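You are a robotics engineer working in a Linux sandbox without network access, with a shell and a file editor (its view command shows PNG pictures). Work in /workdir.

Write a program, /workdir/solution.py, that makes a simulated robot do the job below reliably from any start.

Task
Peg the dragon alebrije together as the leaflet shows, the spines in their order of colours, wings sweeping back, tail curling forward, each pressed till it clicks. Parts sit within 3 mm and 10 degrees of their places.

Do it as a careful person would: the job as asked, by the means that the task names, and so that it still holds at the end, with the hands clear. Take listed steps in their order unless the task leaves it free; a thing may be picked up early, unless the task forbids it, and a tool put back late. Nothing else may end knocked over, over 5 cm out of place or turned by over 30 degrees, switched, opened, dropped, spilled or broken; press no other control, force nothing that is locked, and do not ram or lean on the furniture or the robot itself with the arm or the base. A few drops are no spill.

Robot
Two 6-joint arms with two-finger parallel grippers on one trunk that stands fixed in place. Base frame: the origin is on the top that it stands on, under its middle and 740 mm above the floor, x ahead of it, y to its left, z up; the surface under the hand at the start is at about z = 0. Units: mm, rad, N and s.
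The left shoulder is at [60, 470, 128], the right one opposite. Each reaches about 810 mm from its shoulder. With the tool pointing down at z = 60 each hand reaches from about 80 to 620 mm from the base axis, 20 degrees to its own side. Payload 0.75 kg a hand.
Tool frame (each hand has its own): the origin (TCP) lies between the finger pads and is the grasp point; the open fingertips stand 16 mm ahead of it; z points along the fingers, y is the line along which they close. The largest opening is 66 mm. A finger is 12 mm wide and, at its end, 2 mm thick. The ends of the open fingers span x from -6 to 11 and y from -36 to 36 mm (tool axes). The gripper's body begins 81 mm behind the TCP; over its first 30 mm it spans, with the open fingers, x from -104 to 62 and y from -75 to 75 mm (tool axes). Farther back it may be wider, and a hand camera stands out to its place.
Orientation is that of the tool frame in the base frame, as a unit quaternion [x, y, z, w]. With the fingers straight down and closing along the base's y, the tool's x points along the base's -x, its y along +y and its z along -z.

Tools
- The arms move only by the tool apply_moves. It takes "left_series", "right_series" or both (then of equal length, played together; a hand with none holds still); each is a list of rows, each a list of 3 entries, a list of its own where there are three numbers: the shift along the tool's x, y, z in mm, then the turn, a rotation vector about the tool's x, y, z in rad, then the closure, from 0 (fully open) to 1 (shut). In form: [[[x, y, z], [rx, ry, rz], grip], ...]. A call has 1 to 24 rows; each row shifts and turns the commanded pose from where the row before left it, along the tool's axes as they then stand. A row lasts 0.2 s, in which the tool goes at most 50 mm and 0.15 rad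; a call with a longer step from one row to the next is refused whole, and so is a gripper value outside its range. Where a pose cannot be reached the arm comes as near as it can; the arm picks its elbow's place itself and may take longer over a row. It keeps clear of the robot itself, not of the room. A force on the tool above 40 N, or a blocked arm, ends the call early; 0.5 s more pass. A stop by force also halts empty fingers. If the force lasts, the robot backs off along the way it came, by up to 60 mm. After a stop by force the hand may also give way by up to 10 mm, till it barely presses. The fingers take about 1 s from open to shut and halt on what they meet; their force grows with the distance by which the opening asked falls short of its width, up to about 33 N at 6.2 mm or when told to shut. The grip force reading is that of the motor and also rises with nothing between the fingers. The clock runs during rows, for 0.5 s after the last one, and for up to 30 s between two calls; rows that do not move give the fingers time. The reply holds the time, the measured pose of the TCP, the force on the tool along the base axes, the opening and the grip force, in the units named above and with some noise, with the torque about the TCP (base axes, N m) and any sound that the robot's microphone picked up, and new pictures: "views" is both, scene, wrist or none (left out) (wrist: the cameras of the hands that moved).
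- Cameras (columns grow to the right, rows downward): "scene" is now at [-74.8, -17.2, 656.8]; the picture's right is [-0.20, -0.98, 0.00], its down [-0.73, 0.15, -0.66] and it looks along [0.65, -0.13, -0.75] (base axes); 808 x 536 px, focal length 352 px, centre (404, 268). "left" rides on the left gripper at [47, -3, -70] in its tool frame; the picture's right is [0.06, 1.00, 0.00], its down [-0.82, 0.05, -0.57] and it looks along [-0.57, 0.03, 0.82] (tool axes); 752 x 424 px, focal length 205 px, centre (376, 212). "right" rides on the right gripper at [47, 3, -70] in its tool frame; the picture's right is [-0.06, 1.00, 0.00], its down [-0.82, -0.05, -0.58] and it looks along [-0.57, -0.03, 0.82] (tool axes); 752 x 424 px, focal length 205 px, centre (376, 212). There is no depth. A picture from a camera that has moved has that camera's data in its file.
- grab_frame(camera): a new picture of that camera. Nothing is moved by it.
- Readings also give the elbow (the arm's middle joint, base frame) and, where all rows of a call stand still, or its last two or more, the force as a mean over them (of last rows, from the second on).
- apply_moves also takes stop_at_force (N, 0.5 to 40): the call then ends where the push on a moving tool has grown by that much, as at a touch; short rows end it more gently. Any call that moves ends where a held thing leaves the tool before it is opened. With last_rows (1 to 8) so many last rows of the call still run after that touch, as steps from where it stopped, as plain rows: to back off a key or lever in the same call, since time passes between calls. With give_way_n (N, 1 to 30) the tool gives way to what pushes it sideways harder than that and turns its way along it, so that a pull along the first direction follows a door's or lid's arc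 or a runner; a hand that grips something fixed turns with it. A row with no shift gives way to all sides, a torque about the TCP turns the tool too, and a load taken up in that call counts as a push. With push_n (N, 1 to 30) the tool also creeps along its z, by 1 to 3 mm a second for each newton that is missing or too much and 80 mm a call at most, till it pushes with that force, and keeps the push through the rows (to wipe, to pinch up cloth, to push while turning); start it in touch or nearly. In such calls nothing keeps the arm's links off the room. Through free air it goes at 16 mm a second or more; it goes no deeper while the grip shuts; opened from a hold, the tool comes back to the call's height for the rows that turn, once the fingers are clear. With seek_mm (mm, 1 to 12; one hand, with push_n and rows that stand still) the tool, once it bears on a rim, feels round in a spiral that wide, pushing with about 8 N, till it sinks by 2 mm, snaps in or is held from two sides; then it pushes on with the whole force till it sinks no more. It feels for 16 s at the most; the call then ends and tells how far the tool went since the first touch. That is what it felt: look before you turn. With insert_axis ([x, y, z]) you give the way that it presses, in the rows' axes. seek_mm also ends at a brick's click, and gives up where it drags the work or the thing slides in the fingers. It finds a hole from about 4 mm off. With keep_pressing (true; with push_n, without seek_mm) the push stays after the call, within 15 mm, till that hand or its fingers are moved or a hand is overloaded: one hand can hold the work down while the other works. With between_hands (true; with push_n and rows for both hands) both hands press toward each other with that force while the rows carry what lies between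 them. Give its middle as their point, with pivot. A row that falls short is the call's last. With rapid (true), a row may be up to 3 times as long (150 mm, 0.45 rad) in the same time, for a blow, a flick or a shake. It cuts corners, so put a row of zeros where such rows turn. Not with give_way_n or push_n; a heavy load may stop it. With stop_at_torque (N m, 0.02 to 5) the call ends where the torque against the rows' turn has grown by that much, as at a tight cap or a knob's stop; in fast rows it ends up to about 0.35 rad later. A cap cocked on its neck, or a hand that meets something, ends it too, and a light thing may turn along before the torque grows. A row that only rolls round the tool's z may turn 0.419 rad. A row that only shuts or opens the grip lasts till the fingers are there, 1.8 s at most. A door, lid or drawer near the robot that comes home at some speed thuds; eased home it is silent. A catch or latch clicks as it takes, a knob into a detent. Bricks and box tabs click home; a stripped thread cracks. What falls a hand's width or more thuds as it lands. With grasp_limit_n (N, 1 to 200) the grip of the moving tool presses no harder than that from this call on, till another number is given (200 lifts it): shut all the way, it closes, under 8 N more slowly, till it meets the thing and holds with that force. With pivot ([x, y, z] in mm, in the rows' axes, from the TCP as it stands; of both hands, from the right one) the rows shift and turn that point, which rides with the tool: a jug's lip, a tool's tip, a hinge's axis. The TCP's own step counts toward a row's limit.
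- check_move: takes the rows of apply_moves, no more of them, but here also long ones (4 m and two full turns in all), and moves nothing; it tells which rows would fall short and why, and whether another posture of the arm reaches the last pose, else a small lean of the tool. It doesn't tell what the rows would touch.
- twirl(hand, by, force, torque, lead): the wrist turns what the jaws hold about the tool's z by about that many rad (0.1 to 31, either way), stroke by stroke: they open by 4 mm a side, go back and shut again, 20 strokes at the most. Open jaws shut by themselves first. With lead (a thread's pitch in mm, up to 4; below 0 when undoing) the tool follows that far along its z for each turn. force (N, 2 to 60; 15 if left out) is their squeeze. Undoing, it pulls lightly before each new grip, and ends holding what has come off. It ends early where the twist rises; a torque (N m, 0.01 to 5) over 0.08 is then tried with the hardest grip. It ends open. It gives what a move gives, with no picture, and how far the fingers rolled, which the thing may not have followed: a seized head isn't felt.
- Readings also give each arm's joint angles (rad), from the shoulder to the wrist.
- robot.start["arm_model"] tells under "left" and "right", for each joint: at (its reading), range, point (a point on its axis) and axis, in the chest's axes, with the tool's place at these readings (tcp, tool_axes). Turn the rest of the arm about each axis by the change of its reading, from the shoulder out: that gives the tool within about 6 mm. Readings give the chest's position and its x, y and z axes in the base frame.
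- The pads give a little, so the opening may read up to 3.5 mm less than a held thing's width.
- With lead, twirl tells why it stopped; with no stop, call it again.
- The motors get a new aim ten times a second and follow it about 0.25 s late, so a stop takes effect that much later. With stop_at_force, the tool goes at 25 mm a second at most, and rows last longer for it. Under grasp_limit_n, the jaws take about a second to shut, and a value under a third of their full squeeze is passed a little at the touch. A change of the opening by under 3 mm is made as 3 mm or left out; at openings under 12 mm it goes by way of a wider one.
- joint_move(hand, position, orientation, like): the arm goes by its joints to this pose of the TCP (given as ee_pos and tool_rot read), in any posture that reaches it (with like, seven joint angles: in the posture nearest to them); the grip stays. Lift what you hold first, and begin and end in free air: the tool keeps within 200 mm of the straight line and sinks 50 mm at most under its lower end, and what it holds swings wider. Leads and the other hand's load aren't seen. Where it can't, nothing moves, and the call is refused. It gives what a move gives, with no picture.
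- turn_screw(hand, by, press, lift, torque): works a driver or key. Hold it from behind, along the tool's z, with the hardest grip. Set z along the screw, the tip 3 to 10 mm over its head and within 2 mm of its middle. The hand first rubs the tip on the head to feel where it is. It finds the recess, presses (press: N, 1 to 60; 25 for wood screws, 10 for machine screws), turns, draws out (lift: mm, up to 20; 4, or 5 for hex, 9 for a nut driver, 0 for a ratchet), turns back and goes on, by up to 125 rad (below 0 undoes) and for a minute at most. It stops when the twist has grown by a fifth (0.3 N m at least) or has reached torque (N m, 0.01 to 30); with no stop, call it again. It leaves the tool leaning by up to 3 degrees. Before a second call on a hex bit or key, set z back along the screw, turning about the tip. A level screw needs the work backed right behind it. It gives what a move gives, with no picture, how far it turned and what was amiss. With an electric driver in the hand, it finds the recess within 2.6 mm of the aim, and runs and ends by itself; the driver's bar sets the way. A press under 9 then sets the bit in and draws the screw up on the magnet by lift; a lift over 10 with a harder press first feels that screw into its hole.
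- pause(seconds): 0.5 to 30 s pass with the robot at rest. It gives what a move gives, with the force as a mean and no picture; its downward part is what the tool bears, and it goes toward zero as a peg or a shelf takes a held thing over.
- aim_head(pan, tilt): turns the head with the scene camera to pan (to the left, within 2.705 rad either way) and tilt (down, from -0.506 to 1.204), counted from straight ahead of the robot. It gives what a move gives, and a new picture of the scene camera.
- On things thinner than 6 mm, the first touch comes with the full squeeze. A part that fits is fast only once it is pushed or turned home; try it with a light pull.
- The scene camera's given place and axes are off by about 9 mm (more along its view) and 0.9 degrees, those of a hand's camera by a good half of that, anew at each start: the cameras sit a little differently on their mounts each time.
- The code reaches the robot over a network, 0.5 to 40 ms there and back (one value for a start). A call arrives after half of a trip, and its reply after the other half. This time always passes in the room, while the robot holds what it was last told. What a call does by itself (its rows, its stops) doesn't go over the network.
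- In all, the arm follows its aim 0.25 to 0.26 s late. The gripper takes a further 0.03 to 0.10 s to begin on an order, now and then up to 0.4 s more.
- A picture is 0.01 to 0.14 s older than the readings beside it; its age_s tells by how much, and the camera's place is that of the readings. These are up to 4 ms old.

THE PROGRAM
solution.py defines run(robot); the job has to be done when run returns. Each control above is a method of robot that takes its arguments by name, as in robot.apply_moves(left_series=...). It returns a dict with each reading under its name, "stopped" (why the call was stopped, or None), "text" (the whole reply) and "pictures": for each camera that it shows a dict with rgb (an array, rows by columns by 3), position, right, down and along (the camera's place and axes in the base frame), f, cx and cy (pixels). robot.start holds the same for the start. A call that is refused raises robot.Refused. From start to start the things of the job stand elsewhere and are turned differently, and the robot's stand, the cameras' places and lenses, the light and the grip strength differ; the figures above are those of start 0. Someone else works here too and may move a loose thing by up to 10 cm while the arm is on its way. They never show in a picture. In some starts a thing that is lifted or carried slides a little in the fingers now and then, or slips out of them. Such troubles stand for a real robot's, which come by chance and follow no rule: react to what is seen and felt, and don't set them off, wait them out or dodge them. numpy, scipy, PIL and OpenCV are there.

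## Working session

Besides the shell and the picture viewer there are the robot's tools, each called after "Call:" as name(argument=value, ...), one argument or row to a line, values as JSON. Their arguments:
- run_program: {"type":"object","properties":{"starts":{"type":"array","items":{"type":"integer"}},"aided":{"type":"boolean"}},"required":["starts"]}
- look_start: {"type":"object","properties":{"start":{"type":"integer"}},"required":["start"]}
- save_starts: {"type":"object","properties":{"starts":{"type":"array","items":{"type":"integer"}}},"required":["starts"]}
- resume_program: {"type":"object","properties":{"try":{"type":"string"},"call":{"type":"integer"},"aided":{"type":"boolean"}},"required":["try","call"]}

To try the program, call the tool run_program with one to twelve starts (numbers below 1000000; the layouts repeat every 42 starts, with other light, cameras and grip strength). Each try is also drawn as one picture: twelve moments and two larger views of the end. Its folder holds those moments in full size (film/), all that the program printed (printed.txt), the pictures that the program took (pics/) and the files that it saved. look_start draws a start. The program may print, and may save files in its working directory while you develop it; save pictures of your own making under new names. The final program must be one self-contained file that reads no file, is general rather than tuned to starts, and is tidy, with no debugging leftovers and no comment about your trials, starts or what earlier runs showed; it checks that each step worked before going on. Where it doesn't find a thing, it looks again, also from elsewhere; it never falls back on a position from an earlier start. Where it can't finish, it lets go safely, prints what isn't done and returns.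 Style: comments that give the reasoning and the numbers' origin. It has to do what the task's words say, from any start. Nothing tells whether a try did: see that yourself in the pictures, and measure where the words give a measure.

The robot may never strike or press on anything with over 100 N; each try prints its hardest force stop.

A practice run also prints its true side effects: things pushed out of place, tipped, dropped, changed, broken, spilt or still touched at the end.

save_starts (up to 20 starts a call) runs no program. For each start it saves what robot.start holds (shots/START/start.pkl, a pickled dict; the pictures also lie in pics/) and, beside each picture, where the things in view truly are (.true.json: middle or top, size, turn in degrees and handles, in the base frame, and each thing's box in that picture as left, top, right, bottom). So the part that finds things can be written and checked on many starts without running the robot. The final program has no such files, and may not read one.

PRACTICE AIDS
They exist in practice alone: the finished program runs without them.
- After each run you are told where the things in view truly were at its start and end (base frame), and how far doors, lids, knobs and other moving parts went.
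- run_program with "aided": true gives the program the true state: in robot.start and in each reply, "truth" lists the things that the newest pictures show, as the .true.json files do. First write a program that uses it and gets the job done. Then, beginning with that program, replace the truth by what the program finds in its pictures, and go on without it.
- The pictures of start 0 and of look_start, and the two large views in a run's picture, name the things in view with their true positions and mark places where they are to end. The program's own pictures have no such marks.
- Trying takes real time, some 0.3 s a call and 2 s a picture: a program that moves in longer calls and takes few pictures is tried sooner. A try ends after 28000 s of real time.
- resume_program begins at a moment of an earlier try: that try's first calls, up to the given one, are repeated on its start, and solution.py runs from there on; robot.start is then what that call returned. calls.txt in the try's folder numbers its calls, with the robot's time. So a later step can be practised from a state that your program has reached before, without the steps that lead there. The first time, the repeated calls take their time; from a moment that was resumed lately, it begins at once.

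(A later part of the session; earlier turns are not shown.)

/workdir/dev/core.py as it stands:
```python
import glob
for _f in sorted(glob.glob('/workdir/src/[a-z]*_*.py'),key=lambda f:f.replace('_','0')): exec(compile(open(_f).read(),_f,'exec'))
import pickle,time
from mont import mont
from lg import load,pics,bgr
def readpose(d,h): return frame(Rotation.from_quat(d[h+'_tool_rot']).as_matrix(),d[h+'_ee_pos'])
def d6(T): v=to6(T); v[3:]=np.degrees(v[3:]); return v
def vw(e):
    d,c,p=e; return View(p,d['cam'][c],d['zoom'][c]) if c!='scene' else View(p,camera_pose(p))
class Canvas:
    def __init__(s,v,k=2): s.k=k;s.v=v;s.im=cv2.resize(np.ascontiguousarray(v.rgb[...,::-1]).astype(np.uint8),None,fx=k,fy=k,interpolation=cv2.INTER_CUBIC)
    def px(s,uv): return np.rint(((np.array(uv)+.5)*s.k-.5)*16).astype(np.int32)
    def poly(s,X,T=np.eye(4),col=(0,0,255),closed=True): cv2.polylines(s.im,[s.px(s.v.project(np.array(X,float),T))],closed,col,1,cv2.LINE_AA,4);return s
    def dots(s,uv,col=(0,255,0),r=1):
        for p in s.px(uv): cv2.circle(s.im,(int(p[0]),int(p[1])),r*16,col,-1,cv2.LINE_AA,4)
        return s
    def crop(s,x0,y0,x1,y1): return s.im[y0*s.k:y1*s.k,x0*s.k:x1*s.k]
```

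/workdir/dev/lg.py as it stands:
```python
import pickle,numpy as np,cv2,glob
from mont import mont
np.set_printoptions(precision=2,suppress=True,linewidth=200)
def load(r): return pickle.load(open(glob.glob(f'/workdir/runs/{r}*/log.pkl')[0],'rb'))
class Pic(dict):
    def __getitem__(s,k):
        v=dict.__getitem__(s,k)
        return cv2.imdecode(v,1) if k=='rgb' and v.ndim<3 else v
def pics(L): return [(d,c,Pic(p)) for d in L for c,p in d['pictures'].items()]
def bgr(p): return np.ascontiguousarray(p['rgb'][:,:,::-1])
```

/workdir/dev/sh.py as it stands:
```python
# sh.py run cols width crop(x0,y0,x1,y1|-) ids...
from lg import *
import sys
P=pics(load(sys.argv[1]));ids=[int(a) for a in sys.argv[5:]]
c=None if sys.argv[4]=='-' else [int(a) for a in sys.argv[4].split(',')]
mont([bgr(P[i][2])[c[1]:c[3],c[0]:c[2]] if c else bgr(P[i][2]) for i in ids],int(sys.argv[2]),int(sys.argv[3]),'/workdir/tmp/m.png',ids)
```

```bash
cd /workdir; cat src/d_room.py
```

```text
# ---------------------------------------------------------------------------
# The parts. A part's frame lies on its shoulder, z up the peg, x toward the dragon's tail.
# ---------------------------------------------------------------------------

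PEG = 14.0  # length of every peg
SEAT = 1.1  # a clicked part's shoulder lies so far above the slot's black bottom edge in SLOTS


class Part:
    """One part: its socket on the board, its slot in the dragon, its outline (x, z) and how it is taken."""

    def __init__(self, name, board, socket, slot, outline, thickness, grips, opening, top, lean=0.0, yaw=0.0):
        self.name, self.board, self.socket, self.slot = name, board, socket, slot
        self.thickness, self.opening, self.top, self.yaw = thickness, opening, top, yaw
        # A grip is (x, z, yaw, pitch); pitch lifts the camera. The pads' middle lies 2.5 mm from the TCP toward it.
        self.grasps = [shift(x, 0, z) @ turn(z=a) @ turn(y=b) @ DOWN @ shift(-2.5) for x, z, a, b in grips]
        self.lean = lean  # top-heavy parts lean in their loose sockets, about the peg's middle
        corners = np.array([(x, 0, z) for x, z in outline], float)
        self.rim = np.concatenate([np.linspace(a, b, int(np.linalg.norm(b - a) / 0.1), endpoint=False)
                                   for a, b in zip(corners, np.roll(corners, -1, axis=0))])
        self.balls = np.c_[self.rim[::50], np.full(len(self.rim[::50]), thickness / 2)]
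        self.balls[:, [0, 2]] += 2.5 * np.sign(self.balls[:, [0, 2]].mean(0) - self.balls[:, [0, 2]])
        self.state, self.hold = "board", None  # then "hand", "slot" and, after the click, "home"

    def standing(self, board):
        return board @ shift(*self.socket, BOARD[0, 2] - PEG / 2) @ turn(y=self.lean) @ shift(z=PEG / 2) @ turn(z=self.yaw)

    def seated(self, dragon):
        return dragon @ shift(*SLOTS[self.slot]) @ turn(z=self.yaw)


SPINE_SOCKETS = [(-50, 30), (-25, -30), (50, 30), (75, -30), (-75, -30), (0, 30), (25, -30)]


def leaflet_steps():
    """The parts in the leaflet's order. Outlines and sockets are measured from hand pictures."""
    def both_sides(half):
        return [(-x, z) for x, z in half] + half[::-1]

    def either_way(x, z, pitch=0.0):
        return (x, z, 0, pitch), (x, z, np.pi, pitch)

    parts = [Part(f"{colour} spine", "left board", SPINE_SOCKETS[k], k, both_sides([(8.5, 0), (10.5, 0.3 * h), (7.5, 0.65 * h), (0.1, h)]),
                  8, either_way(0, 23), 24, (0, h))
             for k, (colour, h) in enumerate(zip(HUES, (34, 40, 45, 47, 45, 40, 34)))]
    # The horns stand only 27 mm apart, so the fingers close along the body, with the other horn between them.
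    parts += [Part("horn", "right board", socket, slot, both_sides([(7, 0), (6.5, 15), (4.3, 32), (1.2, 46)]),
                   12, [(0, 24, 0, 0)], 26, (0, 46), yaw=np.pi / 2) for socket, slot in (((25, -35), 8), ((75, -35), 7))]
    # Ears, tail and wings are taken high, so that the gripper's rail and camera pass over their tall neighbours.
    parts += [Part("ear", "right board", socket, slot, both_sides([(7, 0), (12.5, 19), (11.5, 36), (0.1, 55)]),
                   7, either_way(0, 31), 17, (0, 56)) for socket, slot in (((-25, -35), 9), ((-75, -35), 10))]
    tail = [(-8, 0), (-6, 28), (19, 65), (19, 80), (10, 92), (5, 102), (12, 105), (22, 99), (36, 82), (36, 57), (10, 18), (8, 0)]
    tail_grips = (6, 33, 0, 0.05), (7, 38, np.pi, -0.15)  # from behind, the camera has to lean away from the curl
    parts.append(Part("tail", "right board", (50, 30), 11, tail, 12, tail_grips, 24, (12, 104), lean=0.052))
    wing = [(-11, 0), (-14, 44), (0, 73), (30, 89), (66, 85), (57, 65), (72, 60), (55, 44), (64, 34), (33, 19), (10, 0)]
    parts += [Part("wing", "right board", socket, slot, wing, 7, either_way(0, 38, 0.05), 17, (7, 82), lean=0.07)
              for socket, slot in (((-75, 45), 13), ((-75, 5), 12))]
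    return parts


class Hold:
    """How a part lies between the fingers, followed in the pictures of the hand's own camera.

    Where the grip gives, the part sinks by its weight, and a top-heavy one also swings round the pads.
    The camera sees it edge on: its ends and dots give directions, and the width of the edge gives distance.
    """

    def __init__(self, part, pose, view):
        self.first = self.pose = pose  # in the tool frame, as is the view
        self.round = part.name == "horn"
        self.slide = np.zeros(2)  # sunk (mm) and swung (rad)
        self.slides = lattice(np.arange(-1, 14, 0.5), np.arange(0, 0.33, 0.01) if part.lean else [0])
        eye = carry(inv(pose), view.pose[:3, 3]) * [1, 0, 1]
        ray = part.rim - eye
        angle, distance = np.arctan2(ray[:, 0], -ray[:, 2]), np.linalg.norm(ray, axis=1)
        # One row of points a pixel, on the nearest edge, and 12 rows and a millimetre beyond the outline.
        # Of a horn only the middle strip is taken: its flanks look alike however it swings.
        rows = np.rint((angle - angle.min()) * view.f).astype(int)
        depth = np.full(rows.max() + 1, np.inf)
        np.minimum.at(depth, rows, distance)
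        beyond = np.pad(np.zeros((len(depth) - 4, 11), bool), ((14, 14), (2, 2)), constant_values=True)
        depth = np.pad(ndimage.minimum_filter1d(depth, 3), 12, mode="edge")
        angle = angle.min() + (np.arange(len(depth)) - 12) / view.f
        middle = eye + depth[:, None] * np.c_[np.sin(angle), 0 * angle, -np.cos(angle)]
        points = middle[:, None] + np.outer(np.linspace(-1, 1, 15), [0, 1.5 if self.round else part.thickness / 2 + 1, 0])
        # What is nearer than about 25 mm shows black.
        shown = view.holds(view.project(points, pose), 10).all(1) & (carry(inv(view.pose) @ pose, middle)[:, 2] > 25)
        self.points, self.beyond = points[shown], beyond[shown]
        self.pad = carry(inv(pose), [2.5, 0, 14])  # the pads pinch hardest at their tips
        self.reference = view.sample(view.project(self.points, pose), self.likeness(view))

    def likeness(self, view):
        """A map that is 1 on the part's plain paint, in light or shade, and 0 on its dots and most else."""
        uv = view.project(self.points[:, 5:10][~self.beyond[:, 7]], self.pose)
        bright = view.rgb.sum(2)
        tint = cv2.GaussianBlur((view.rgb - bright[..., None] / 3) / (bright[..., None] + 25), (0, 0), 0.8)
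        own = np.median(view.sample(uv, tint), axis=(0, 1))
        off = np.linalg.norm(tint - own, axis=2)
        if self.round:  # a white horn takes on the table's tint, so its brightness has to help
            level = bright / np.median(view.sample(uv, bright))
            return np.float32(np.exp(-(off / 0.045) ** 4) * ramp(level, 2, 1.5) * ramp(level, 0.3, 0.55))
        beside = cv2.morphologyEx(bright, cv2.MORPH_CLOSE, np.ones((13, 1)))
        return np.float32(np.exp(-(off / (0.06 + 0.35 * np.linalg.norm(own))) ** 4) * ramp(bright / (beside + 1), 0.4, 0.9))

    def knock(self):
        """Each pad holds a round part at one point only, so a knock on its peg swings it either way."""
        if self.round:
            self.slides = lattice(self.slide[:1], np.arange(-0.4, 0.4, 0.01))

    def moved(self, slide):
        return self.first @ shift(*self.pad - [0, 0, slide[0]]) @ turn(y=slide[1]) @ shift(*-self.pad)

    def follow(self, view):
        """Update the pose from a new picture, unless that shows something else."""
        like = self.likeness(view)

        def seen(slide):
            return view.sample(view.project(self.points, self.moved(slide)), like)

        def misfit(slide):
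            more = seen(slide) - self.reference
            weight = np.where(self.beyond & (more > 0), 0.25, 1)  # something of the same colour may lie behind
            return np.mean(weight * np.tanh(more / 0.5) ** 2) + 0.003 * np.sum(np.abs(slide - self.slide) / [3, 0.07])

        best = min(self.slides, key=misfit)
        quality = np.corrcoef(seen(best).ravel(), self.reference.ravel())[0, 1]
        if quality > 0.6:
            self.slide, self.pose = best, self.moved(best)
        return quality


# ---------------------------------------------------------------------------
# The room, as balls (x, y, z, radius), and the hand, as boxes
# ---------------------------------------------------------------------------


def placed(T, balls):
    return np.c_[carry(T, balls[:, :3]), balls[:, 3]]


def string_of_balls(a, b, radius):
    count = int(np.linalg.norm(np.subtract(b, a)) / (0.7 * radius)) + 2
    return np.c_[np.linspace(a, b, count), np.full(count, radius)]


DRAGON = np.array([[x, 0, ridge - width + 3, width] for x, width, ridge in SECTIONS]
                  + [[x, y, z, r] for x in (-35, 100) for side in (-1, 1) for y, z, r in ((54 * side, 8, 18), (42 * side, 35, 16))])
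BOARD_BALLS = np.c_[lattice(np.linspace(-91, 91, 14), np.linspace(-51, 51, 8)), np.full((112, 2), 9.0)]
# The sheet is 420 mm wide and 265 mm high and leans back by a quarter of that.
LEAFLET = np.array([[x, 0.25 * z + 10, z, 14] for x, z in lattice(np.linspace(-200, 200, 23), np.linspace(10, 255, 15))]
                   + [[x, y, 20, 20] for x, y in lattice((-190, 190), range(30, 190, 25))])
POLE = np.r_[string_of_balls((0, 0, 30), (-70, 0, 600), 30), [[0, 0, 0, 55]]]
# From side views of the hand, in its frame: x from and to, half width in y (beyond the opening, for the first two), z.
HAND = np.array([[-14, 14, 13, -5, 18], [-33, 33, 25, -70, -5], [-26, 26, 78, -100, -68], [24, 76, 24, -110, -58],
                 [-118, -25, 36, -135, -86], [-42, 42, 42, -235, -95]], float)


def clearance(arm, T, balls, opening=30.0):
    """Least distance (mm) from the hand at a pose, and from its arm, to the balls."""
    width = HAND[:, 2] + opening / 2 * (np.arange(len(HAND)) < 2)
    low, high = np.c_[HAND[:, 0], -width, HAND[:, 3]], np.c_[HAND[:, 1], width, HAND[:, 4]]
    p = carry(inv(T), balls[:, :3])[:, None]
    distance = np.linalg.norm(p - np.clip(p, low, high), axis=2).min(1)
    joints = arm.links(T)
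    for a, b in zip(joints, joints[1:]):
        share = np.clip((balls[:, :3] - a) @ (b - a) / ((b - a) @ (b - a)), 0, 1)
        distance = np.minimum(distance, np.linalg.norm(balls[:, :3] - a - share[:, None] * (b - a), axis=1) - 40)
    return (distance - balls[:, 3]).min()


def arm_balls(arm, T):
    shoulder, elbow, wrist = arm.links(T)
    hand = np.r_[string_of_balls((0, 0, -35), (0, 0, -200), 48), string_of_balls((0, -55, -85), (0, 55, -85), 28),
                 string_of_balls((50, 0, -85), (-85, 0, -110), 36)]
    return np.r_[placed(T, hand), string_of_balls(shoulder, elbow, 45), string_of_balls(elbow, wrist, 42)]


# Where the body is narrow enough for the fingers: the rump and the snout, with the camera on the outer side.
RUMP, SNOUT = shift(132, 0, 62) @ turn(z=np.pi) @ DOWN, shift(-139, 0, 96) @ DOWN
SNOUT_LEANING = shift(-143, 0, 96) @ turn(y=-0.3) @ DOWN  # away from the horns
BACK = shift(136, 0, 94) @ turn(z=np.pi) @ DOWN  # the fingertips on top of the rump, beside the tail's slot


def fork(grasp):
    """The opening that just nips an end with the pads' leading edges. Shut fingers would squeeze it out like a pip."""
    return 2 * np.interp(grasp[0, 3] - 6 * np.sign(grasp[0, 3]), *SECTIONS[:, :2].T) - 3.5


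def axle(grasp):
    """The x about which the dragon turns when an end is moved sideways.

    Its feet rub round x = 25, some 85 mm from there on average; that puts the pivot beyond this middle.
    """
    return 25 - 85 ** 2 / (grasp[0, 3] - 25)


def plan_slide(start, low, tall, holds, wanted, fault):
    """Cheapest way to slide the dragon to a good place, as a list of ((arm, grasp), poses); None if there is none.

    Both ends taper, so a pinch there neither pulls nor twists: the dragon is steered like a wheelbarrow.
    The body has to keep off the low balls, the hand off the tall ones. wanted(poses) gives a
    rough extra cost of ending at many places at once; fault(pose) adds what only a slow test shows.
    """
    cell, origin = np.array([12, 12, 2 * np.pi / 48]), (24, 30, 0)
    first = np.array([start[0, 3], start[1, 3], yaw_of(start)])
    grid = on_table(*np.moveaxis((np.moveaxis(np.indices((49, 61, 48)), 0, -1) - origin) * cell + first, -1, 0))
    floor = lattice(range(-200, 800, 5), range(-700, 700, 5))

    def spot(p):
        return np.moveaxis(grid[..., :2, :2] @ p[:2] + grid[..., :2, 3], -1, 0)

    def distance_map(balls):
        room = np.full(len(floor), np.inf)
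        for ball in balls:
            room = np.minimum(room, np.hypot(*(floor - ball[:2]).T) - ball[3])
        return lambda u, v: ndimage.map_coordinates(room.reshape(280, 200), [v / 5 + 140, u / 5 + 40], order=1)

    to_low, to_tall = distance_map(low), distance_map(tall)
    # The table's front edge lies just behind the pole.
    room = np.min([np.minimum(to_low(*spot(ball)), spot(ball)[0] + 10) - ball[3] for ball in DRAGON], axis=0)
    toll = np.where(room > min(8, room[origin] - 5), 1 + np.maximum(35 - room, 0) / 6, np.inf)
    toll[[0, -1]] = toll[:, [0, -1]] = np.inf
    tolls = []
    for arm, grasp in holds:
        below, beside = to_low(*spot(grasp[:2, 3])), to_tall(*spot(carry(grasp, [0, 0, -90])))
        free = (arm.slack(grid @ grasp) > 0.1) & (arm.slack(grid @ shift(z=50) @ grasp) > 0)
        free &= np.hypot(*(spot(grasp[:2, 3]).T - arm.shoulder[:2]).T) > 200
        # The fingers stay above the boards, and the hand reaches 78 mm to the side.
        free &= (below > min(45, below[origin] - 5)) & (beside > np.clip(beside[origin] - 5, 60, 88))
        tolls.append(np.where(free, toll, np.inf))
    tolls, pivots = np.array(tolls), np.array([axle(grasp) for _, grasp in holds])

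    # A search in waves that keeps the cheapest arrival in each cell. Rows are x, y, yaw, hold, cost, parent.
    # Costs are in mm of sliding: a step of yaw swings the hand by 25 mm, and a new grip counts as 200.
    def key_of(rows):
        index = np.rint([rows[:, 3], *((rows[:, :3] - first) / cell + origin).T]).astype(int)
        return np.ravel_multi_index(index, tolls.shape, ("clip", "clip", "clip", "wrap"))

    nodes, best = np.zeros((0, 6)), np.full(tolls.size, np.inf)
    wave, lengths = np.array([[*first, k, 0, -1] for k in range(len(holds))]), 1.0
    while len(wave):
        key = key_of(wave)
        wave[:, 4] += lengths * tolls.ravel()[key]
        order = np.argsort(wave[:, 4])
        order = order[np.unique(key[order], return_index=True)[1]]
        order = order[wave[order, 4] < np.minimum(best[key[order]] - 5, 2500)]
        best[key[order]] = wave[order, 4]
        x, y, yaw, hold, cost = wave[order, :5].T
        parent, pivot = len(nodes) + np.arange(len(order)), pivots[hold.astype(int)]
        nodes = np.r_[nodes, wave[order]]
        wave, lengths = [np.c_[x, y, yaw, 0 * x + k, cost + 200, parent] for k in range(len(holds))], [1] * len(holds)
        for push, turned in ((3, 1), (3, -1), (20, 0), (20, 1), (20, -1)):  # some push keeps the end in the fork
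            new = yaw + turned * cell[2]
            way = pivot * (np.exp(1j * yaw) - np.exp(1j * new)) + np.sign(pivot) * push * np.exp(0.5j * (yaw + new))
            wave.append(np.c_[x + way.real, y + way.imag, new, hold, cost, parent])
            lengths.append(np.hypot(push, 25 * turned))
        wave, lengths = np.concatenate(wave), np.repeat(lengths, len(order))
    total = nodes[:, 4] + wanted(on_table(*nodes[:, :3].T)) + 12 * (tolls.ravel()[key_of(nodes)] - 1)
    order = np.argsort(total)
    order = order[np.sort(np.unique(key_of(nodes[order]) % toll.size, return_index=True)[1])]
    least, last = np.inf, None
    for candidate in order[:1500]:
        if total[candidate] >= least:
            break
        exact = total[candidate] + fault(on_table(*nodes[candidate, :3]))
        if exact < least:
            least, last = exact, candidate
    if last is None:
        return None
    legs = []
    while nodes[last, 5] >= 0:
        node, last = nodes[last], int(nodes[last, 5])
        if node[3] == nodes[last, 3]:
            if not legs or legs[0][0] is not holds[int(node[3])]:
                legs.insert(0, (holds[int(node[3])], []))
            legs[0][1].insert(0, on_table(*node[:3]))
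    return legs
```

```bash
cd /workdir; grep -n "===== tail" runs/041_start24/dbg.txt | head; n=$(grep -n "===== tail" runs/041_start24/dbg.txt | head -1 | cut -d: -f1); sed -n "$((n-6)),$((n+50))p" runs/041_start24/dbg.txt | cut -c1-190
```

```text
408:[497 706] ===== tail board
436:[521 761] ===== tail board
463:[530 795] ===== tail board
490:[539 829] ===== tail board
517:[548 862] ===== tail board
546:[573 904] ===== tail board
[485 693]   hover [[1.1, 0.5, 2.5], [-0.8, -0.6, -1.5], [0.6, 0.5, 0.9], [-0.6, -0.8, -1.5], [0.7, 0.5, 1.8], [-0.5, 0.0, -0.6]] [ 0.01 -0.28 -0.01]
[489 696] PECK ear (-2, 0) 4 [-4.6   2.89  4.8   4.19  4.1   6.4   4.3   8.68  4.6 ]
[490 698]   press 8 5.3 [ 0.14 -0.7  10.03] 5.8
[491 700]   press 13 5.5 [-0.38 -0.75 16.25] 5.8
[492 701] REPLY None ['heard: snap']
[492 701]   press 18 6.5 [-0.35 -1.48 20.15] 5.8
[497 706] ===== tail board
[497 706] room tail -32
[501 710] SLIDE left 132.0 [5] [ 175.13 -112.68] 94.35290942980366
[501 710]   travel right [ 290.18 -481.13  299.04] room 72 0
[504 718] PIC 91 left
[504 718] left dragon innov [ 1.44  2.02 -0.21 -0.    0.08 -0.04] True -> [158.49 -12.7  101.84]
[507 722]   hover [[1.0, -0.1, 0.1]] [ 0.3   0.33 -0.19]
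[508 724] dragon grip 51.5 [-0.51  0.74  4.94]
[509 726] REPLY stopped in row 10 (left hand): the held thing left the tool; the commanded pose is now the measured one ['stopped in row 10 (left hand): the held thing left the tool; the com
[510 729] slid [-2.78 -2.09] [ 1.86  2.94 -1.8  -0.04 -0.13 -0.2 ] [-2.  11.5 -1.1] 49.3
[515 735] PIC 92 left
[515 735] left dragon innov [ 2.31 -0.62 -0.27  0.01  0.06  0.53] True -> [ 176.24 -108.24   95.39]
[515 735] slid off by [ 4.34 -1.44  0.    0.    0.    1.03]
[515 735] room tail 49
[515 735]   travel left [292.37 468.25 297.01] room 107 0
[517 742]   travel right [ 373.9  -505.67  161.5 ] room 111 0
[518 746] PIC 93 right
[518 746] right right board innov [-4.25  2.6   2.27  0.03  0.07  0.01] False -> [ 356.69 -429.4   -92.63]
[518 746]   travel right [ 335.05 -439.96  155.07] room 111 0
[519 751] PIC 94 right
[519 751] right right board innov [ 1.99 -1.83  0.55  0.19  0.15 -0.21] True -> [ 354.31 -431.42  -92.85]
[519 751]   travel right [ 374.19 -503.72  161.5 ] room 111 0
[520 756] PIC 95 right
[520 756] right right board innov [-2.24  2.33  2.07 -0.01  0.08  0.17] False -> [ 356.75 -429.29  -92.67]
[520 756]   travel right [ 335.18 -439.86  155.07] room 111 0
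[521 761] PIC 96 right
[521 761] right right board innov [ 1.71 -1.92  0.51  0.21  0.16 -0.08] True -> [ 354.28 -431.05  -92.76]
[521 761] TROUBLE the right board does not show from where the hand has to work
[521 761] ===== tail board
[521 761]   travel right [ 290.27 -481.19  299.06] room 146 0
[523 765] PIC 97 scene
[523 765] rough dragon 0.53 [168.13 -92.27] 95.371798187465
[523 765] rough left board 0.88 [266.04 248.14] -85.19187291352812
[523 765] rough right board 0.92 [ 346.28 -439.05] -92.75581465328449
[523 765] survey dragon [16.68  6.47  0.    0.    0.    0.  ]
[523 765]   travel right [157.61 -99.62 233.97] room 68 0
[524 770] PIC 98 right
[524 770] right dragon innov [-18.11  -7.88  -1.54  -0.01   0.08   0.08] True -> [ 177.88 -109.41   95.44]
[524 770]   travel right [ 290.39 -481.27  299.17] room 69 0
[525 775] survey left board [-11.35   9.06   0.     0.     0.     0.01]
[525 775] survey right board [ 8.44 -7.41  0.    0.    0.    0.01]
[525 775] room tail 50
[526 776]   travel right [ 374.32 -503.36  161.56] room 111 0
[527 780] PIC 99 right
[527 780] right right board innov [-1.87  1.99  2.17  0.01  0.07  0.11] False -> [ 356.17 -429.21  -92.66]
[527 780]   travel right [ 334.79 -439.88  155.17] room 111 0
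[528 785] PIC 100 right
[528 785] right right board innov [ 2.07 -1.79  0.35  0.16  0.11 -0.16] True -> [ 353.94 -431.29  -92.83]
[528 785]   travel right [ 374.12 -503.7   161.57] room 111 0
[529 790] PIC 101 right
[529 790] right right board innov [-2.42  2.12  2.07 -0.    0.1   0.15] False -> [ 356.17 -428.98  -92.68]
```

```bash
cd /workdir; sed -n 520,620p runs/041_start24/dbg.txt | cut -c1-200 | grep -v "rough\|survey\|travel"; cat dev/bf2.py; python dev/sh.py 041_start24 2 752 - 93 94 >/dev/null
```

```text
[551 870] PIC 116 right
[551 870] right dragon innov [-16.91  -6.3   -1.15  -0.01   0.09   0.  ] True -> [ 177.38 -110.01   95.45]
[552 874] room tail 51
[554 880] PIC 117 right
[554 880] right right board innov [-2.27  2.12  2.15  0.02  0.08  0.09] False -> [ 355.5  -428.57  -92.73]
[555 885] PIC 118 right
[555 885] right right board innov [ 2.23 -1.95  0.69  0.18  0.1  -0.13] True -> [ 352.96 -430.76  -92.87]
[556 890] PIC 119 right
[556 890] right right board innov [-2.04  2.28  1.96 -0.01  0.09  0.24] True -> [ 355.72 -429.2   -92.62]
[558 892] PIC 120 right
[558 892] right right board innov [ 1.28  0.34  2.66  0.19  0.11 -0.27] False -> [ 356.   -430.49  -92.89]
[572 903]   hover [[-1.2, -0.3, -2.7], [-2.6, 0.1, -2.3], [-2.0, -0.4, -2.3], [-1.9, 0.5, -2.3], [-1.8, 0.8, -2.3], [-1.5, -0.8, -2.3], [-1.1, 1.1, -2.4]] [0.24 2.28 0.3 ]
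[573 904] REPLY stopped in row 1 (right hand): the force on the tool passed its limit at 50 N (the readings are from after the stop); the commanded pose is now the measured one ['stopped in row 1 (rig
[573 904] PIC 121 right
[573 904] TROUBLE the right arm was stopped (stopped in row 1 (right hand): the force on the tool passed its limit at 50 N (the readings are from after the stop); the commanded pose is now the measure
[573 904] ===== tail board
[575 910] PIC 122 scene
[576 915] PIC 123 right
[576 915] right dragon innov [-17.17  -6.12  -1.18  -0.01   0.08   0.11] True -> [ 177.38 -110.32   95.55]
[577 919] room tail 52
[578 920] REPLY None ['heard: thud']
[579 925] PIC 124 right
[579 925] right right board innov [-1.97 -2.74  2.1   0.02  0.12 -0.99] False -> [ 353.36 -428.39  -93.88]
[580 930] PIC 125 right
[580 930] right right board innov [ 1.85 -1.31  0.42  0.22  0.05 -0.08] True -> [ 351.45 -430.14  -93.97]
[581 935] PIC 126 right
[581 935] right right board innov [-1.97  1.92  2.14  0.03  0.07  0.08] False -> [ 353.5  -428.32  -93.89]
[582 940] PIC 127 right
[582 940] right right board innov [ 1.86 -1.67  0.18  0.2   0.04 -0.09] True -> [ 351.35 -430.07  -93.99]
[582 940] TROUBLE the right board does not show from where the hand has to work
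from core import *
import core,sys
P=pics(load(sys.argv[1]));e=P[int(sys.argv[2])];v=vw(e);T=on_table(*e[0]['state'][Rig.THINGS['right board']])
old=core.trace_edge;C=Canvas(v,3)
def te(*a):
    r=old(*a);print(a[2],a[3],a[5],len(r[0]),round(r[3],2),(r[1]-v.project(r[0],T)).mean(0) if len(r[0]) else '')
    if a[5]==3: C.dots(r[1])
    return r
core.trace_edge=te
x=fit_board(v,T,np.array([8,8,.8,.004,.004,.05]),14,[]);print(d6(inv(T)@x[0]))
C.poly(BOARD,x[0]);cv2.imwrite('/workdir/tmp/m.png',C.crop(200,60,700,360))
```

View /workdir/tmp/m.png

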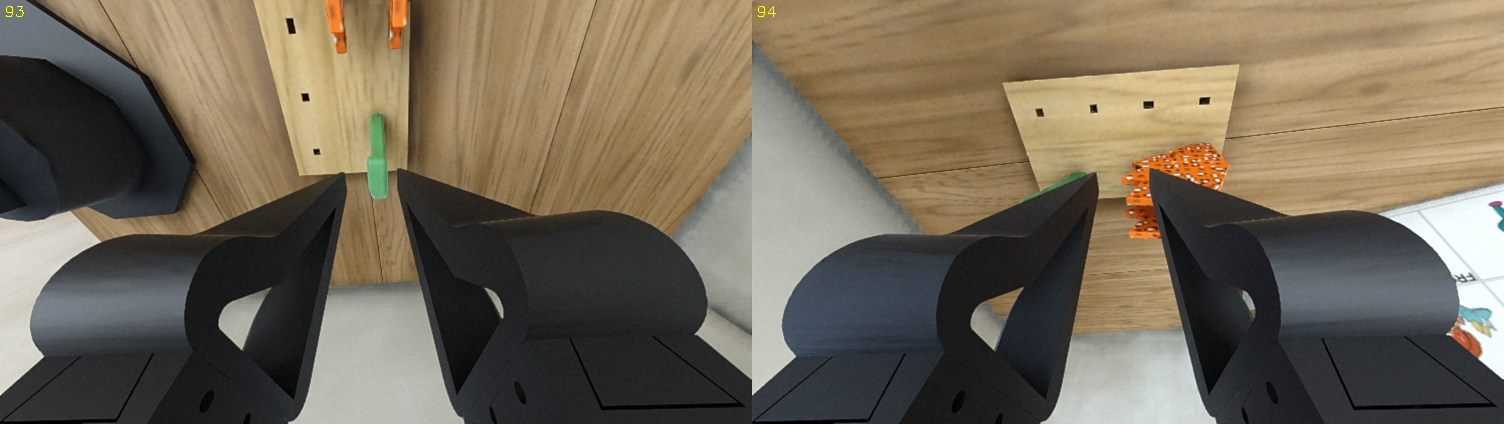

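```bash
cd /workdir; cat src/b_vision.py
```

```text
# ---------------------------------------------------------------------------
# Pictures
# ---------------------------------------------------------------------------


class View:
    """A picture with the pinhole camera that took it (x right, y down, z ahead)."""

    def __init__(self, picture, pose, zoom=1.0):
        self.rgb = np.asarray(picture["rgb"], np.float32)[..., :3]
        self.pose = pose
        self.f = picture["f"] * zoom
        self.centre = np.array([picture["cx"], picture["cy"]]) - 0.5  # to pixel indices

    def project(self, points, T=np.eye(4)):
        p = carry(inv(self.pose) @ T, points)
        return self.f * p[..., :2] / np.maximum(p[..., 2:], 1.0) + self.centre

    def holds(self, uv, margin=2):
        size = np.array(self.rgb.shape[1::-1])
        return np.all((uv >= margin) & (uv < size - 1 - margin), axis=-1)

    def sample(self, uv, image=None):
        flat = np.asarray(uv, np.float32).reshape(-1, uv.shape[-2], 2)
        image = self.rgb if image is None else image
        out = cv2.remap(image, flat, None, cv2.INTER_LINEAR, borderMode=cv2.BORDER_REPLICATE)
        return out.reshape(uv.shape[:-1] + image.shape[2:])


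def camera_pose(picture):
    axes = np.array([picture["right"], picture["down"], picture["along"]], float).T
    return frame(Rotation.from_matrix(axes).as_matrix(), picture["position"])


def fit_pose(view, T, spread, points, uv, normals=None, noise=0.3, start=None):
    """Pose that brings model points onto their pixels, or onto the edges through them.

    T with its spread (6 standard deviations, in its own axes) is what is expected. Returns the
    pose, each point's miss in px, and the picture's evidence: a 7 x 8 matrix E such that
    |E @ (change of pose, relative change of focal length, 1)| is the misfit in standard deviations.
    """
    def miss(pose, zoom=0.0):
        d = (view.project(points, pose) - view.centre) * (1 + zoom) + view.centre - uv
        return d if normals is None else np.sum(d * normals, axis=1, keepdims=True)

    pose = T if start is None else start
    prior = np.diag(1 / np.asarray(spread, float) ** 2)
    noise *= max(1.0, len(points) / 40) ** 0.5  # close neighbours share their errors
    for scale in (4, 2.5, 1.5, 1, 0.7, 0.7, None):  # a Cauchy weight (px) that narrows as the fit closes in
        r, J = jacobian(lambda v: miss(pose @ from6(v), v[6]).ravel(), np.zeros(7))
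        size = np.linalg.norm(r.reshape(len(points), -1), axis=1)
        weight = np.repeat(1 / (noise * np.hypot(1, size / (scale or 0.7))), len(r) // len(points))
        r, J = weight * r, weight[:, None] * J
        if scale is None:
            return pose, size, np.linalg.qr(np.vstack([np.c_[J, r], np.zeros((8, 8))]), mode="r")[:7]
        J = J[:, :6]
        pose = pose @ from6(-np.linalg.solve(J.T @ J + prior, J.T @ r + prior @ to6(inv(T) @ pose)))


def trace_edge(view, T, a, b, inside, reach, strength):
    """Follow the straight model edge a-b in the picture, at most reach px from its expected place.

    strength(inner colours, outer colours) rates a step from 0 to 1. The line with the best sum
    wins, so wood grain and parts standing in front of the edge do not mislead. Returns the
    model points, their pixels, the edge's normals and the mean rating along the line.
    """
    points = np.linspace(a, b, 60)
    uv = view.project(points, T)
    keep = view.holds(uv, 4) & (carry(inv(view.pose) @ T, points)[:, 2] > 15)
    length = np.linalg.norm(uv[keep][-1] - uv[keep][0]) if keep.sum() > 5 else 0
    if length < 6:
        return np.zeros((0, 3)), np.zeros((0, 2)), np.zeros((0, 2)), 0.0
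    stride = max(1, int(2 * keep.sum() / length))
    points, uv = points[keep][::stride], uv[keep][::stride]
    along = (uv[-1] - uv[0]) / np.linalg.norm(uv[-1] - uv[0])
    normal = np.array([-along[1], along[0]])
    normal *= np.sign(normal @ (uv[0] - view.project(np.array(inside, float), T)))
    steps = np.arange(-2 * int(reach) - 8, 2 * int(reach) + 9)  # half pixels
    colours = view.sample(uv[:, None] + 0.5 * steps[:, None] * normal)
    smooth = ndimage.uniform_filter1d(colours, 3, axis=1)
    rating = strength(smooth[:, :-8], smooth[:, 8:])[:, 4:-4]
    rating = rating * (0.8 + 0.2 * np.tanh(np.abs(smooth[:, 7:-9] - smooth[:, 9:-7]).sum(2) / 60))
    share = (uv - uv[0]) @ along / ((uv[-1] - uv[0]) @ along)
    ends = np.arange(rating.shape[1])
    pairs = np.array([(i, j) for i in ends for j in ends if abs(i - j) <= 4 + 0.25 * length])
    lines = np.rint(pairs[:, :1] * (1 - share) + pairs[:, 1:] * share).astype(int)
    rows = np.arange(len(uv))
    line = lines[np.argmax(rating[rows, lines].sum(1))]
    # The step lies where the colour is half way from the inner to the outer one.
    window = colours[rows[:, None], line[:, None] + 8 + np.arange(-5, 6)]
    inner, outer = window[:, :2].mean(1), window[:, -2:].mean(1)
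    span = outer - inner
    mix = np.einsum("nkc,nc->nk", window - inner[:, None], span) / (np.sum(span ** 2, 1)[:, None] + 1e-6)
    offset = 0.5 * (steps[line + 8] + np.sum(0.5 - np.clip(mix[:, 1:-1], 0, 1), axis=1))
    good = rating[rows, line] > 0.35
    return (points[good], (uv + offset[:, None] * normal)[good], np.tile(normal, (good.sum(), 1)),
            rating[rows, line].mean())


def brightness_step(inner, outer):
    return np.log((inner.sum(-1) + 20) / (outer.sum(-1) + 20))


# Outline of a finger in the tool frame, y counted outward from its gripping face: the tip's
# two inner corners, the end of the far edge, the tip's outer corner, the end of the outer edge.
# Triangulated from hand pictures; it agrees with the stated 12 mm width and 2 mm tip.
FINGER = np.array([[7.1, 0, 15.8], [-2.6, 0, 16], [-11.8, 0, -40], [7.1, 1.7, 15.8], [14, 7.9, -10]])
FINGER_EDGES = ((3, 4, 0.06, 0.9), (0, 1, 0.2, 0.8), (1, 2, 0.05, 0.85))


def finger_edges(opening):
    for side in (-1, 1):
        corners = (FINGER + [0, opening / 2 - 0.5, 0]) * [1, side, 1]
        for i, j, first, last in FINGER_EDGES:
            a, d = corners[i], corners[j] - corners[i]
            yield a + first * d, a + last * d, corners.mean(0)


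def darker_inside(inner, outer):
    return np.clip(-brightness_step(inner, outer) / 0.6, 0, 1) * (inner.max(-1) < 110)


def find_fingers(shots):
    """Pose of the fingers in the tool frame that the camera data name, from (view, opening) pairs.

    The camera's stated place is off by up to about a centimetre, far more than a slot forgives.
    """
    axis = np.arange(-21, 21.1, 1.5)
    tries = np.stack(np.meshgrid(axis, axis, axis), -1).reshape(-1, 3)
    rating = 0
    for view, opening in shots:  # several backgrounds, since a dark one hides the fingers
        soft = cv2.GaussianBlur(view.rgb, (0, 0), 1.5)
        for a, b, inside in finger_edges(opening):
            p, q, c = view.project(np.array([a, b, inside]))
            normal = np.array([p[1] - q[1], q[0] - p[0]]) / np.linalg.norm(q - p)
            normal *= 4 * np.sign(normal @ (p - c))
            uv = view.project(np.linspace(a, b, 5) + tries[:, None])
            rating += darker_inside(view.sample(uv - normal, soft), view.sample(uv + normal, soft)).mean(1)
    T = shift(*tries[np.argmax(rating)])
    for reach in (8, 3):
        found = [trace_edge(v, T, a, b, c, reach, darker_inside) for v, w in shots for a, b, c in finger_edges(w)]
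        found = [f if f[3] > 0.55 else (f[0][:0], f[1][:0], f[2][:0], 0) for f in found]
        clear = np.array([f[3] > 0 for f in found]).reshape(len(shots), -1)
        if not clear.any(0).all():  # each of the six edges has to show in some picture
            return None
        points, uv, normals = (np.concatenate([f[k] for f in found]) for k in range(3))
        T, miss, _ = fit_pose(view, np.eye(4), [6, 6, 6, 0.004, 0.004, 0.004], points, uv, normals, 0.4, T)
    return T if np.mean(miss < 1) > 0.7 else None


# ---------------------------------------------------------------------------
# The drying boards
# ---------------------------------------------------------------------------

BOARD = np.array([[-100, -60, 18], [100, -60, 18], [100, 60, 18], [-100, 60, 18]], float)


def yellowness(rgb):
    """About 0.045 higher on the pale boards than on the oak top, whatever the light and shade."""
    return np.log(rgb + 8) @ np.array([-0.62, 1.0, -0.38], np.float32)


def find_holes(view, surround):
    """Centres of small black blobs in a plain ring; surround is a map that is light on that ring."""
    grey, colourful = view.rgb.mean(2), np.ptp(view.rgb, axis=2)
    light = cv2.dilate(cv2.GaussianBlur(surround, (0, 0), 0.8), np.ones((15, 15), np.uint8))
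    dark = (grey < 0.5 * light) & (colourful < 0.3 * light) & (light > 70)
    _, labels, boxes, _ = cv2.connectedComponentsWithStats(dark.astype(np.uint8), connectivity=4)
    square, centres = np.ones((3, 3), np.uint8), []
    for label, (x, y, w, h, area) in enumerate(boxes):
        if label == 0 or not 8 <= area <= 1500 or not view.holds(np.array([[x, y], [x + w, y + h]]), 4).all():
            continue
        box = np.s_[y - 4:y + h + 4, x - 4:x + w + 4]
        blob = (labels[box] == label).astype(np.uint8)
        grown = cv2.dilate(blob, square)
        ring = cv2.dilate(grown, square) > grown
        level = np.median(light[box][blob > 0])
        if np.mean(surround[box][ring] > 0.68 * level) < 0.8 or np.percentile(grey[box][blob > 0], 25) > 0.35 * level:
            continue
        rim, black = np.median(grey[box][ring]), np.percentile(grey[box][blob > 0], 40)
        weight = np.maximum(np.clip((rim - grey[box]) / (rim - black), 0, 1) * grown, cv2.erode(blob, square))
        centres.append(np.array(ndimage.center_of_mass(weight))[::-1] + [x - 4, y - 4])
    return np.array(centres).reshape(-1, 2)


def fit_board(view, T, spread, reach, sockets):
    """Pose of a board from the four edges of its top and its empty sockets, or None where too little is seen."""
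    holes = find_holes(view, view.rgb.mean(2))
    inner = np.stack(np.meshgrid(np.linspace(-85, 85, 12), np.linspace(-48, 48, 8), [18]), -1).reshape(-1, 3)
    pose = T
    for reach in (reach, max(3, reach / 3), 3):
        uv = view.project(inner, pose)
        if view.holds(uv).sum() < 10:
            return None
        wood = np.median(yellowness(view.sample(uv[view.holds(uv)])))
        eye = carry(inv(pose), view.pose[:3, 3])
        found = []
        for a, b in zip(BOARD, np.roll(BOARD, -1, axis=0)):
            side_shows = (eye - a)[:2] @ (a + b)[:2] > 4 * np.linalg.norm((a + b)[:2])

            def strength(inner, outer):
                lighter = np.clip(brightness_step(inner, outer) / 0.2, -0.5, 1)
                paler = np.clip((yellowness(inner) - yellowness(outer)) / 0.035, -0.5, 1)
                # Where the side shows, its lower edge makes a second step, but from a darker tone.
                tone = inner.sum(2) / (inner.sum(2).max(1, keepdims=True) + 1)
                rating = lighter * tone if side_shows else 0.6 * paler + 0.4 * lighter
                limit = np.where(inner[..., 0] > 240, 0.09, 0.035)  # overexposure shifts the colour
                plain = (np.abs(yellowness(inner) - wood) < limit) & (np.abs(yellowness(outer) - wood) < 0.11)
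                return rating * plain * (brightness_step(inner, outer) < 1.3)

            found.append(trace_edge(view, pose, a, b, (0, 0, 18), reach, strength))
        found = [f for f in found if f[3] > 0.15 and len(f[0]) > 6]
        for socket in sockets:  # each counts as much as a short edge, in both directions
            distance = np.linalg.norm(holes - view.project(np.array([*socket, 18.0]), pose), axis=1)
            if np.any(distance < reach):
                found.append((np.tile([*socket, 18.0], (16, 1)), np.tile(holes[distance.argmin()], (16, 1)),
                              np.tile(np.eye(2), (8, 1))))
        if len(found) < 2:
            return None
        points, uv, normals = (np.concatenate([f[k] for f in found]) for k in range(3))
        pose, miss, evidence = fit_pose(view, T, spread, points, uv, normals, 0.4, pose)
    close = points[miss < 1]
    long_edges, ends = np.sum(np.abs(close[:, 1]) > 59.9), np.sum(np.abs(close[:, 0]) > 99.9)
    on_sockets = len(close) - long_edges - ends
    enough = long_edges + on_sockets / 2 > 15 and ends + on_sockets > 8 and long_edges + ends > 15
    return (pose, evidence) if enough and len(close) > 0.7 * len(points) else None


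def stands_out(view, T):
    """How much paler the wood is just inside a board's outline at pose T than just outside it."""
    points = lattice(range(-112, 113, 2), range(-72, 73, 2))
    beyond = np.maximum(np.abs(points[:, 0]) - 100, np.abs(points[:, 1]) - 60)
    uv = view.project(np.c_[points, np.full(len(points), 18)], T)
    colours = view.sample(uv)
    red, green, blue = colours.T
    wood = view.holds(uv) & (red > np.maximum(green, 60)) & (green > 1.1 * blue) & (blue > 0.35 * red)
    inside, outside = (yellowness(colours[wood & band]) for band in ((beyond < -3) & (beyond > -12), beyond > 3))
    return np.median(inside) - np.median(outside) if min(len(inside), len(outside)) > 30 else 0.0


# ---------------------------------------------------------------------------
# The dragon's body: origin on the table under its middle, x toward the tail.
# All figures are triangulated from hand pictures and scaled to its 321 x 124 mm.
# ---------------------------------------------------------------------------

SLOTS = np.array([[-38 + 24.5 * k, 0, z] for k, z in enumerate([84.6, 87.2, 87.8, 87.7, 86.8, 85.0, 82.4])]
                 + [[-122, -13.5, 118.9], [-122, 13.5, 118.9], [-86, -20, 122.4], [-86, 20, 122.4],
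                    [140, 0, 77.7], [-13.5, -29, 83.7], [-13.5, 29, 83.7]])
# Cross sections: x, half width, height of the ridge. The neck lies between -69 and -58.
SECTIONS = np.array([
    [-160, 12, 104.3], [-143, 21, 111.7], [-122, 29, 119.6], [-90, 33, 124.2], [-76, 32, 122.8],
    [-69, 28, 120.9], [-58, 24, 81.8], [-38, 34, 85.0], [-12, 41, 87.5], [25, 43.5, 88.0],
    [60, 41, 86.9], [90, 36, 84.6], [120, 29, 81.0], [145, 20, 76.9], [158, 13, 72.7]])


def upper_side(x, y):
    """Points of the dragon's upper side, and whether they lie on its well-measured middle part."""
    width, ridge = (np.interp(x, SECTIONS[:, 0], SECTIONS[:, k]) for k in (1, 2))
    u = np.minimum(np.abs(y) / width, 1)
    z = ridge - width * (np.where(x < -63, 0.05, 0.11) * u ** 2 + 0.3 * u ** 6)
    return np.stack([x, y, z], -1), (u < 0.86) & (np.abs(x) < 157) & ((x < -70) | (x > -56))


def fit_slots(view, T, spread):
    """Pose of the bare dragon from the pattern of its slots, or None."""
    seen = find_holes(view, view.rgb.min(2))  # the slots have cream rings
    if len(seen) < 8:
        return None

    def pair(uv, limit):
        distance = np.linalg.norm(uv[:, None] - seen, axis=2)
        near = distance.min(1) < limit
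        return near, seen[distance.argmin(1)[near]]

    tries = [T @ on_table(x, y, a) for x in range(-32, 33, 4) for y in range(-32, 33, 4)
             for a in np.radians(range(-12, 13, 3))]
    uv = np.array([view.project(SLOTS, t) for t in tries])
    rating = np.exp(-(np.linalg.norm(uv[:, :, None] - seen, axis=3).min(2) / 7) ** 2).sum(1)
    best = None
    for index in np.argsort(-rating)[:8]:
        pose = tries[index]
        for limit in (11, 7, 4):
            near, pixels = pair(view.project(SLOTS, pose), limit)
            if near.sum() < 6:
                break
            pose, miss, evidence = fit_pose(view, T, spread, SLOTS[near], pixels, None, 0.15, pose)
        else:
            count = np.sum(miss < 1)
            if count >= 9 and (best is None or count > best[0]):
                best = count, pose, evidence
    return best and best[1:]


class Paint:
    """The dragon's painted pattern as seen from above, learnt while its slots are still empty.

    Later pictures show few free slots; the pattern still gives the whole pose.
    """
    CELL = 0.7  # mm, about what a pixel of a hand camera covers at work

    def __init__(self):
        self.points, self.valid = upper_side(*self.grid(0))
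        self.colour = np.zeros(self.points.shape, np.float32)
        self.weight = np.zeros(self.valid.shape, np.float32)

    def grid(self, border):
        return np.meshgrid(self.CELL * np.arange(-230 - border, 231 + border),
                           self.CELL * np.arange(-60 - border, 61 + border))

    def learn(self, view, T):
        uv = view.project(self.points, T)
        ray = carry(inv(T), view.pose[:3, 3]) - self.points
        steep = np.clip(ray[..., 2] / np.linalg.norm(ray, axis=2), 0, 1)
        black = cv2.morphologyEx((view.rgb.max(2) < 85).astype(np.uint8), cv2.MORPH_OPEN, np.ones((5, 5)))
        _, labels, boxes, _ = cv2.connectedComponentsWithStats(black)
        fingers = cv2.dilate(black * (boxes[labels, 4] > 2000).astype(np.uint8), np.ones((9, 9)))
        weight = view.holds(uv) * (view.sample(uv, fingers) == 0) * steep ** 10 * (steep > 0.6)
        self.colour += view.sample(uv) * weight[..., None]
        self.weight += weight

    def match(self, view, T, reach):
        """Patches of the pattern, and the pixels where they show within reach mm of pose T."""
        half, border = 10, int(reach / self.CELL) + 1
        pattern = self.colour / (self.weight[..., None] + 1e-9)
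        x, y = self.grid(border)
        # The step down at the neck would tear the picture apart, so head and back are unrolled separately.
        unrolled = []
        for low, high in ((-157, -70), (-56, 157)):
            surface = upper_side(np.clip(x, low, high), y)[0]
            surface[..., 0] = x
            uv = view.project(surface, T)
            unrolled.append((uv, view.sample(uv), view.holds(uv, 14)))
        usable = ndimage.uniform_filter((self.valid & (self.weight > 1e-3)).astype(float), 2 * half + 1) > 0.9
        points, pixels = [], []
        for i in range(half, usable.shape[0] - half, 9):
            for j in range(half, usable.shape[1] - half, 9):
                uv, image, shown = unrolled[int(self.points[i, j, 0] > -63)]
                patch = pattern[i - half:i + half + 1, j - half:j + half + 1]
                if not usable[i, j] or not shown[i + border, j + border] or patch.std((0, 1)).max() < 25:
                    continue
                size = half + 2 * border + 1
                score = cv2.matchTemplate(image[i - half:i + size, j - half:j + size], patch, cv2.TM_CCOEFF_NORMED)
                r, c = np.unravel_index(np.argmax(score), score.shape)
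                if score[r, c] < 0.8 or not (0 < r < 2 * border and 0 < c < 2 * border):
                    continue
                peak = [k + 0.5 * (s[0] - s[2]) / (s[0] - 2 * s[1] + s[2] - 1e-9)
                        for k, s in ((i + r, score[r - 1:r + 2, c]), (j + c, score[r, c - 1:c + 2]))]
                points.append(self.points[i, j])
                pixels.append([ndimage.map_coordinates(uv[..., k], np.array(peak)[:, None], order=1)[0] for k in (0, 1)])
        return np.array(points).reshape(-1, 3), np.array(pixels).reshape(-1, 2)

    def fit(self, view, T, spread, reach):
        pose = T
        for reach in (reach, 4, 2):
            points, pixels = self.match(view, pose, reach)
            if len(points) < 10:
                return None
            if reach > 4:  # start from the shift that most patches agree on
                moved = pixels - view.project(points, pose)
                agree = np.linalg.norm(moved[:, None] - moved, axis=2) < 0.5 * reach
                chosen = agree[np.argmax(agree.sum(1))]
                points, pixels = points[chosen], pixels[chosen]
            pose, miss, evidence = fit_pose(view, T, spread, points, pixels, None, 0.4, pose)
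        # The rings along the back all look alike, so only patches off that row vouch for the place.
        telling = (np.abs(points[:, 1]) > 11) | (np.abs(points[:, 0] - 36) > 88)
        return (pose, evidence) if np.mean(miss < 1.2) > 0.6 and np.sum(miss[telling] < 1.2) > 10 else None
```

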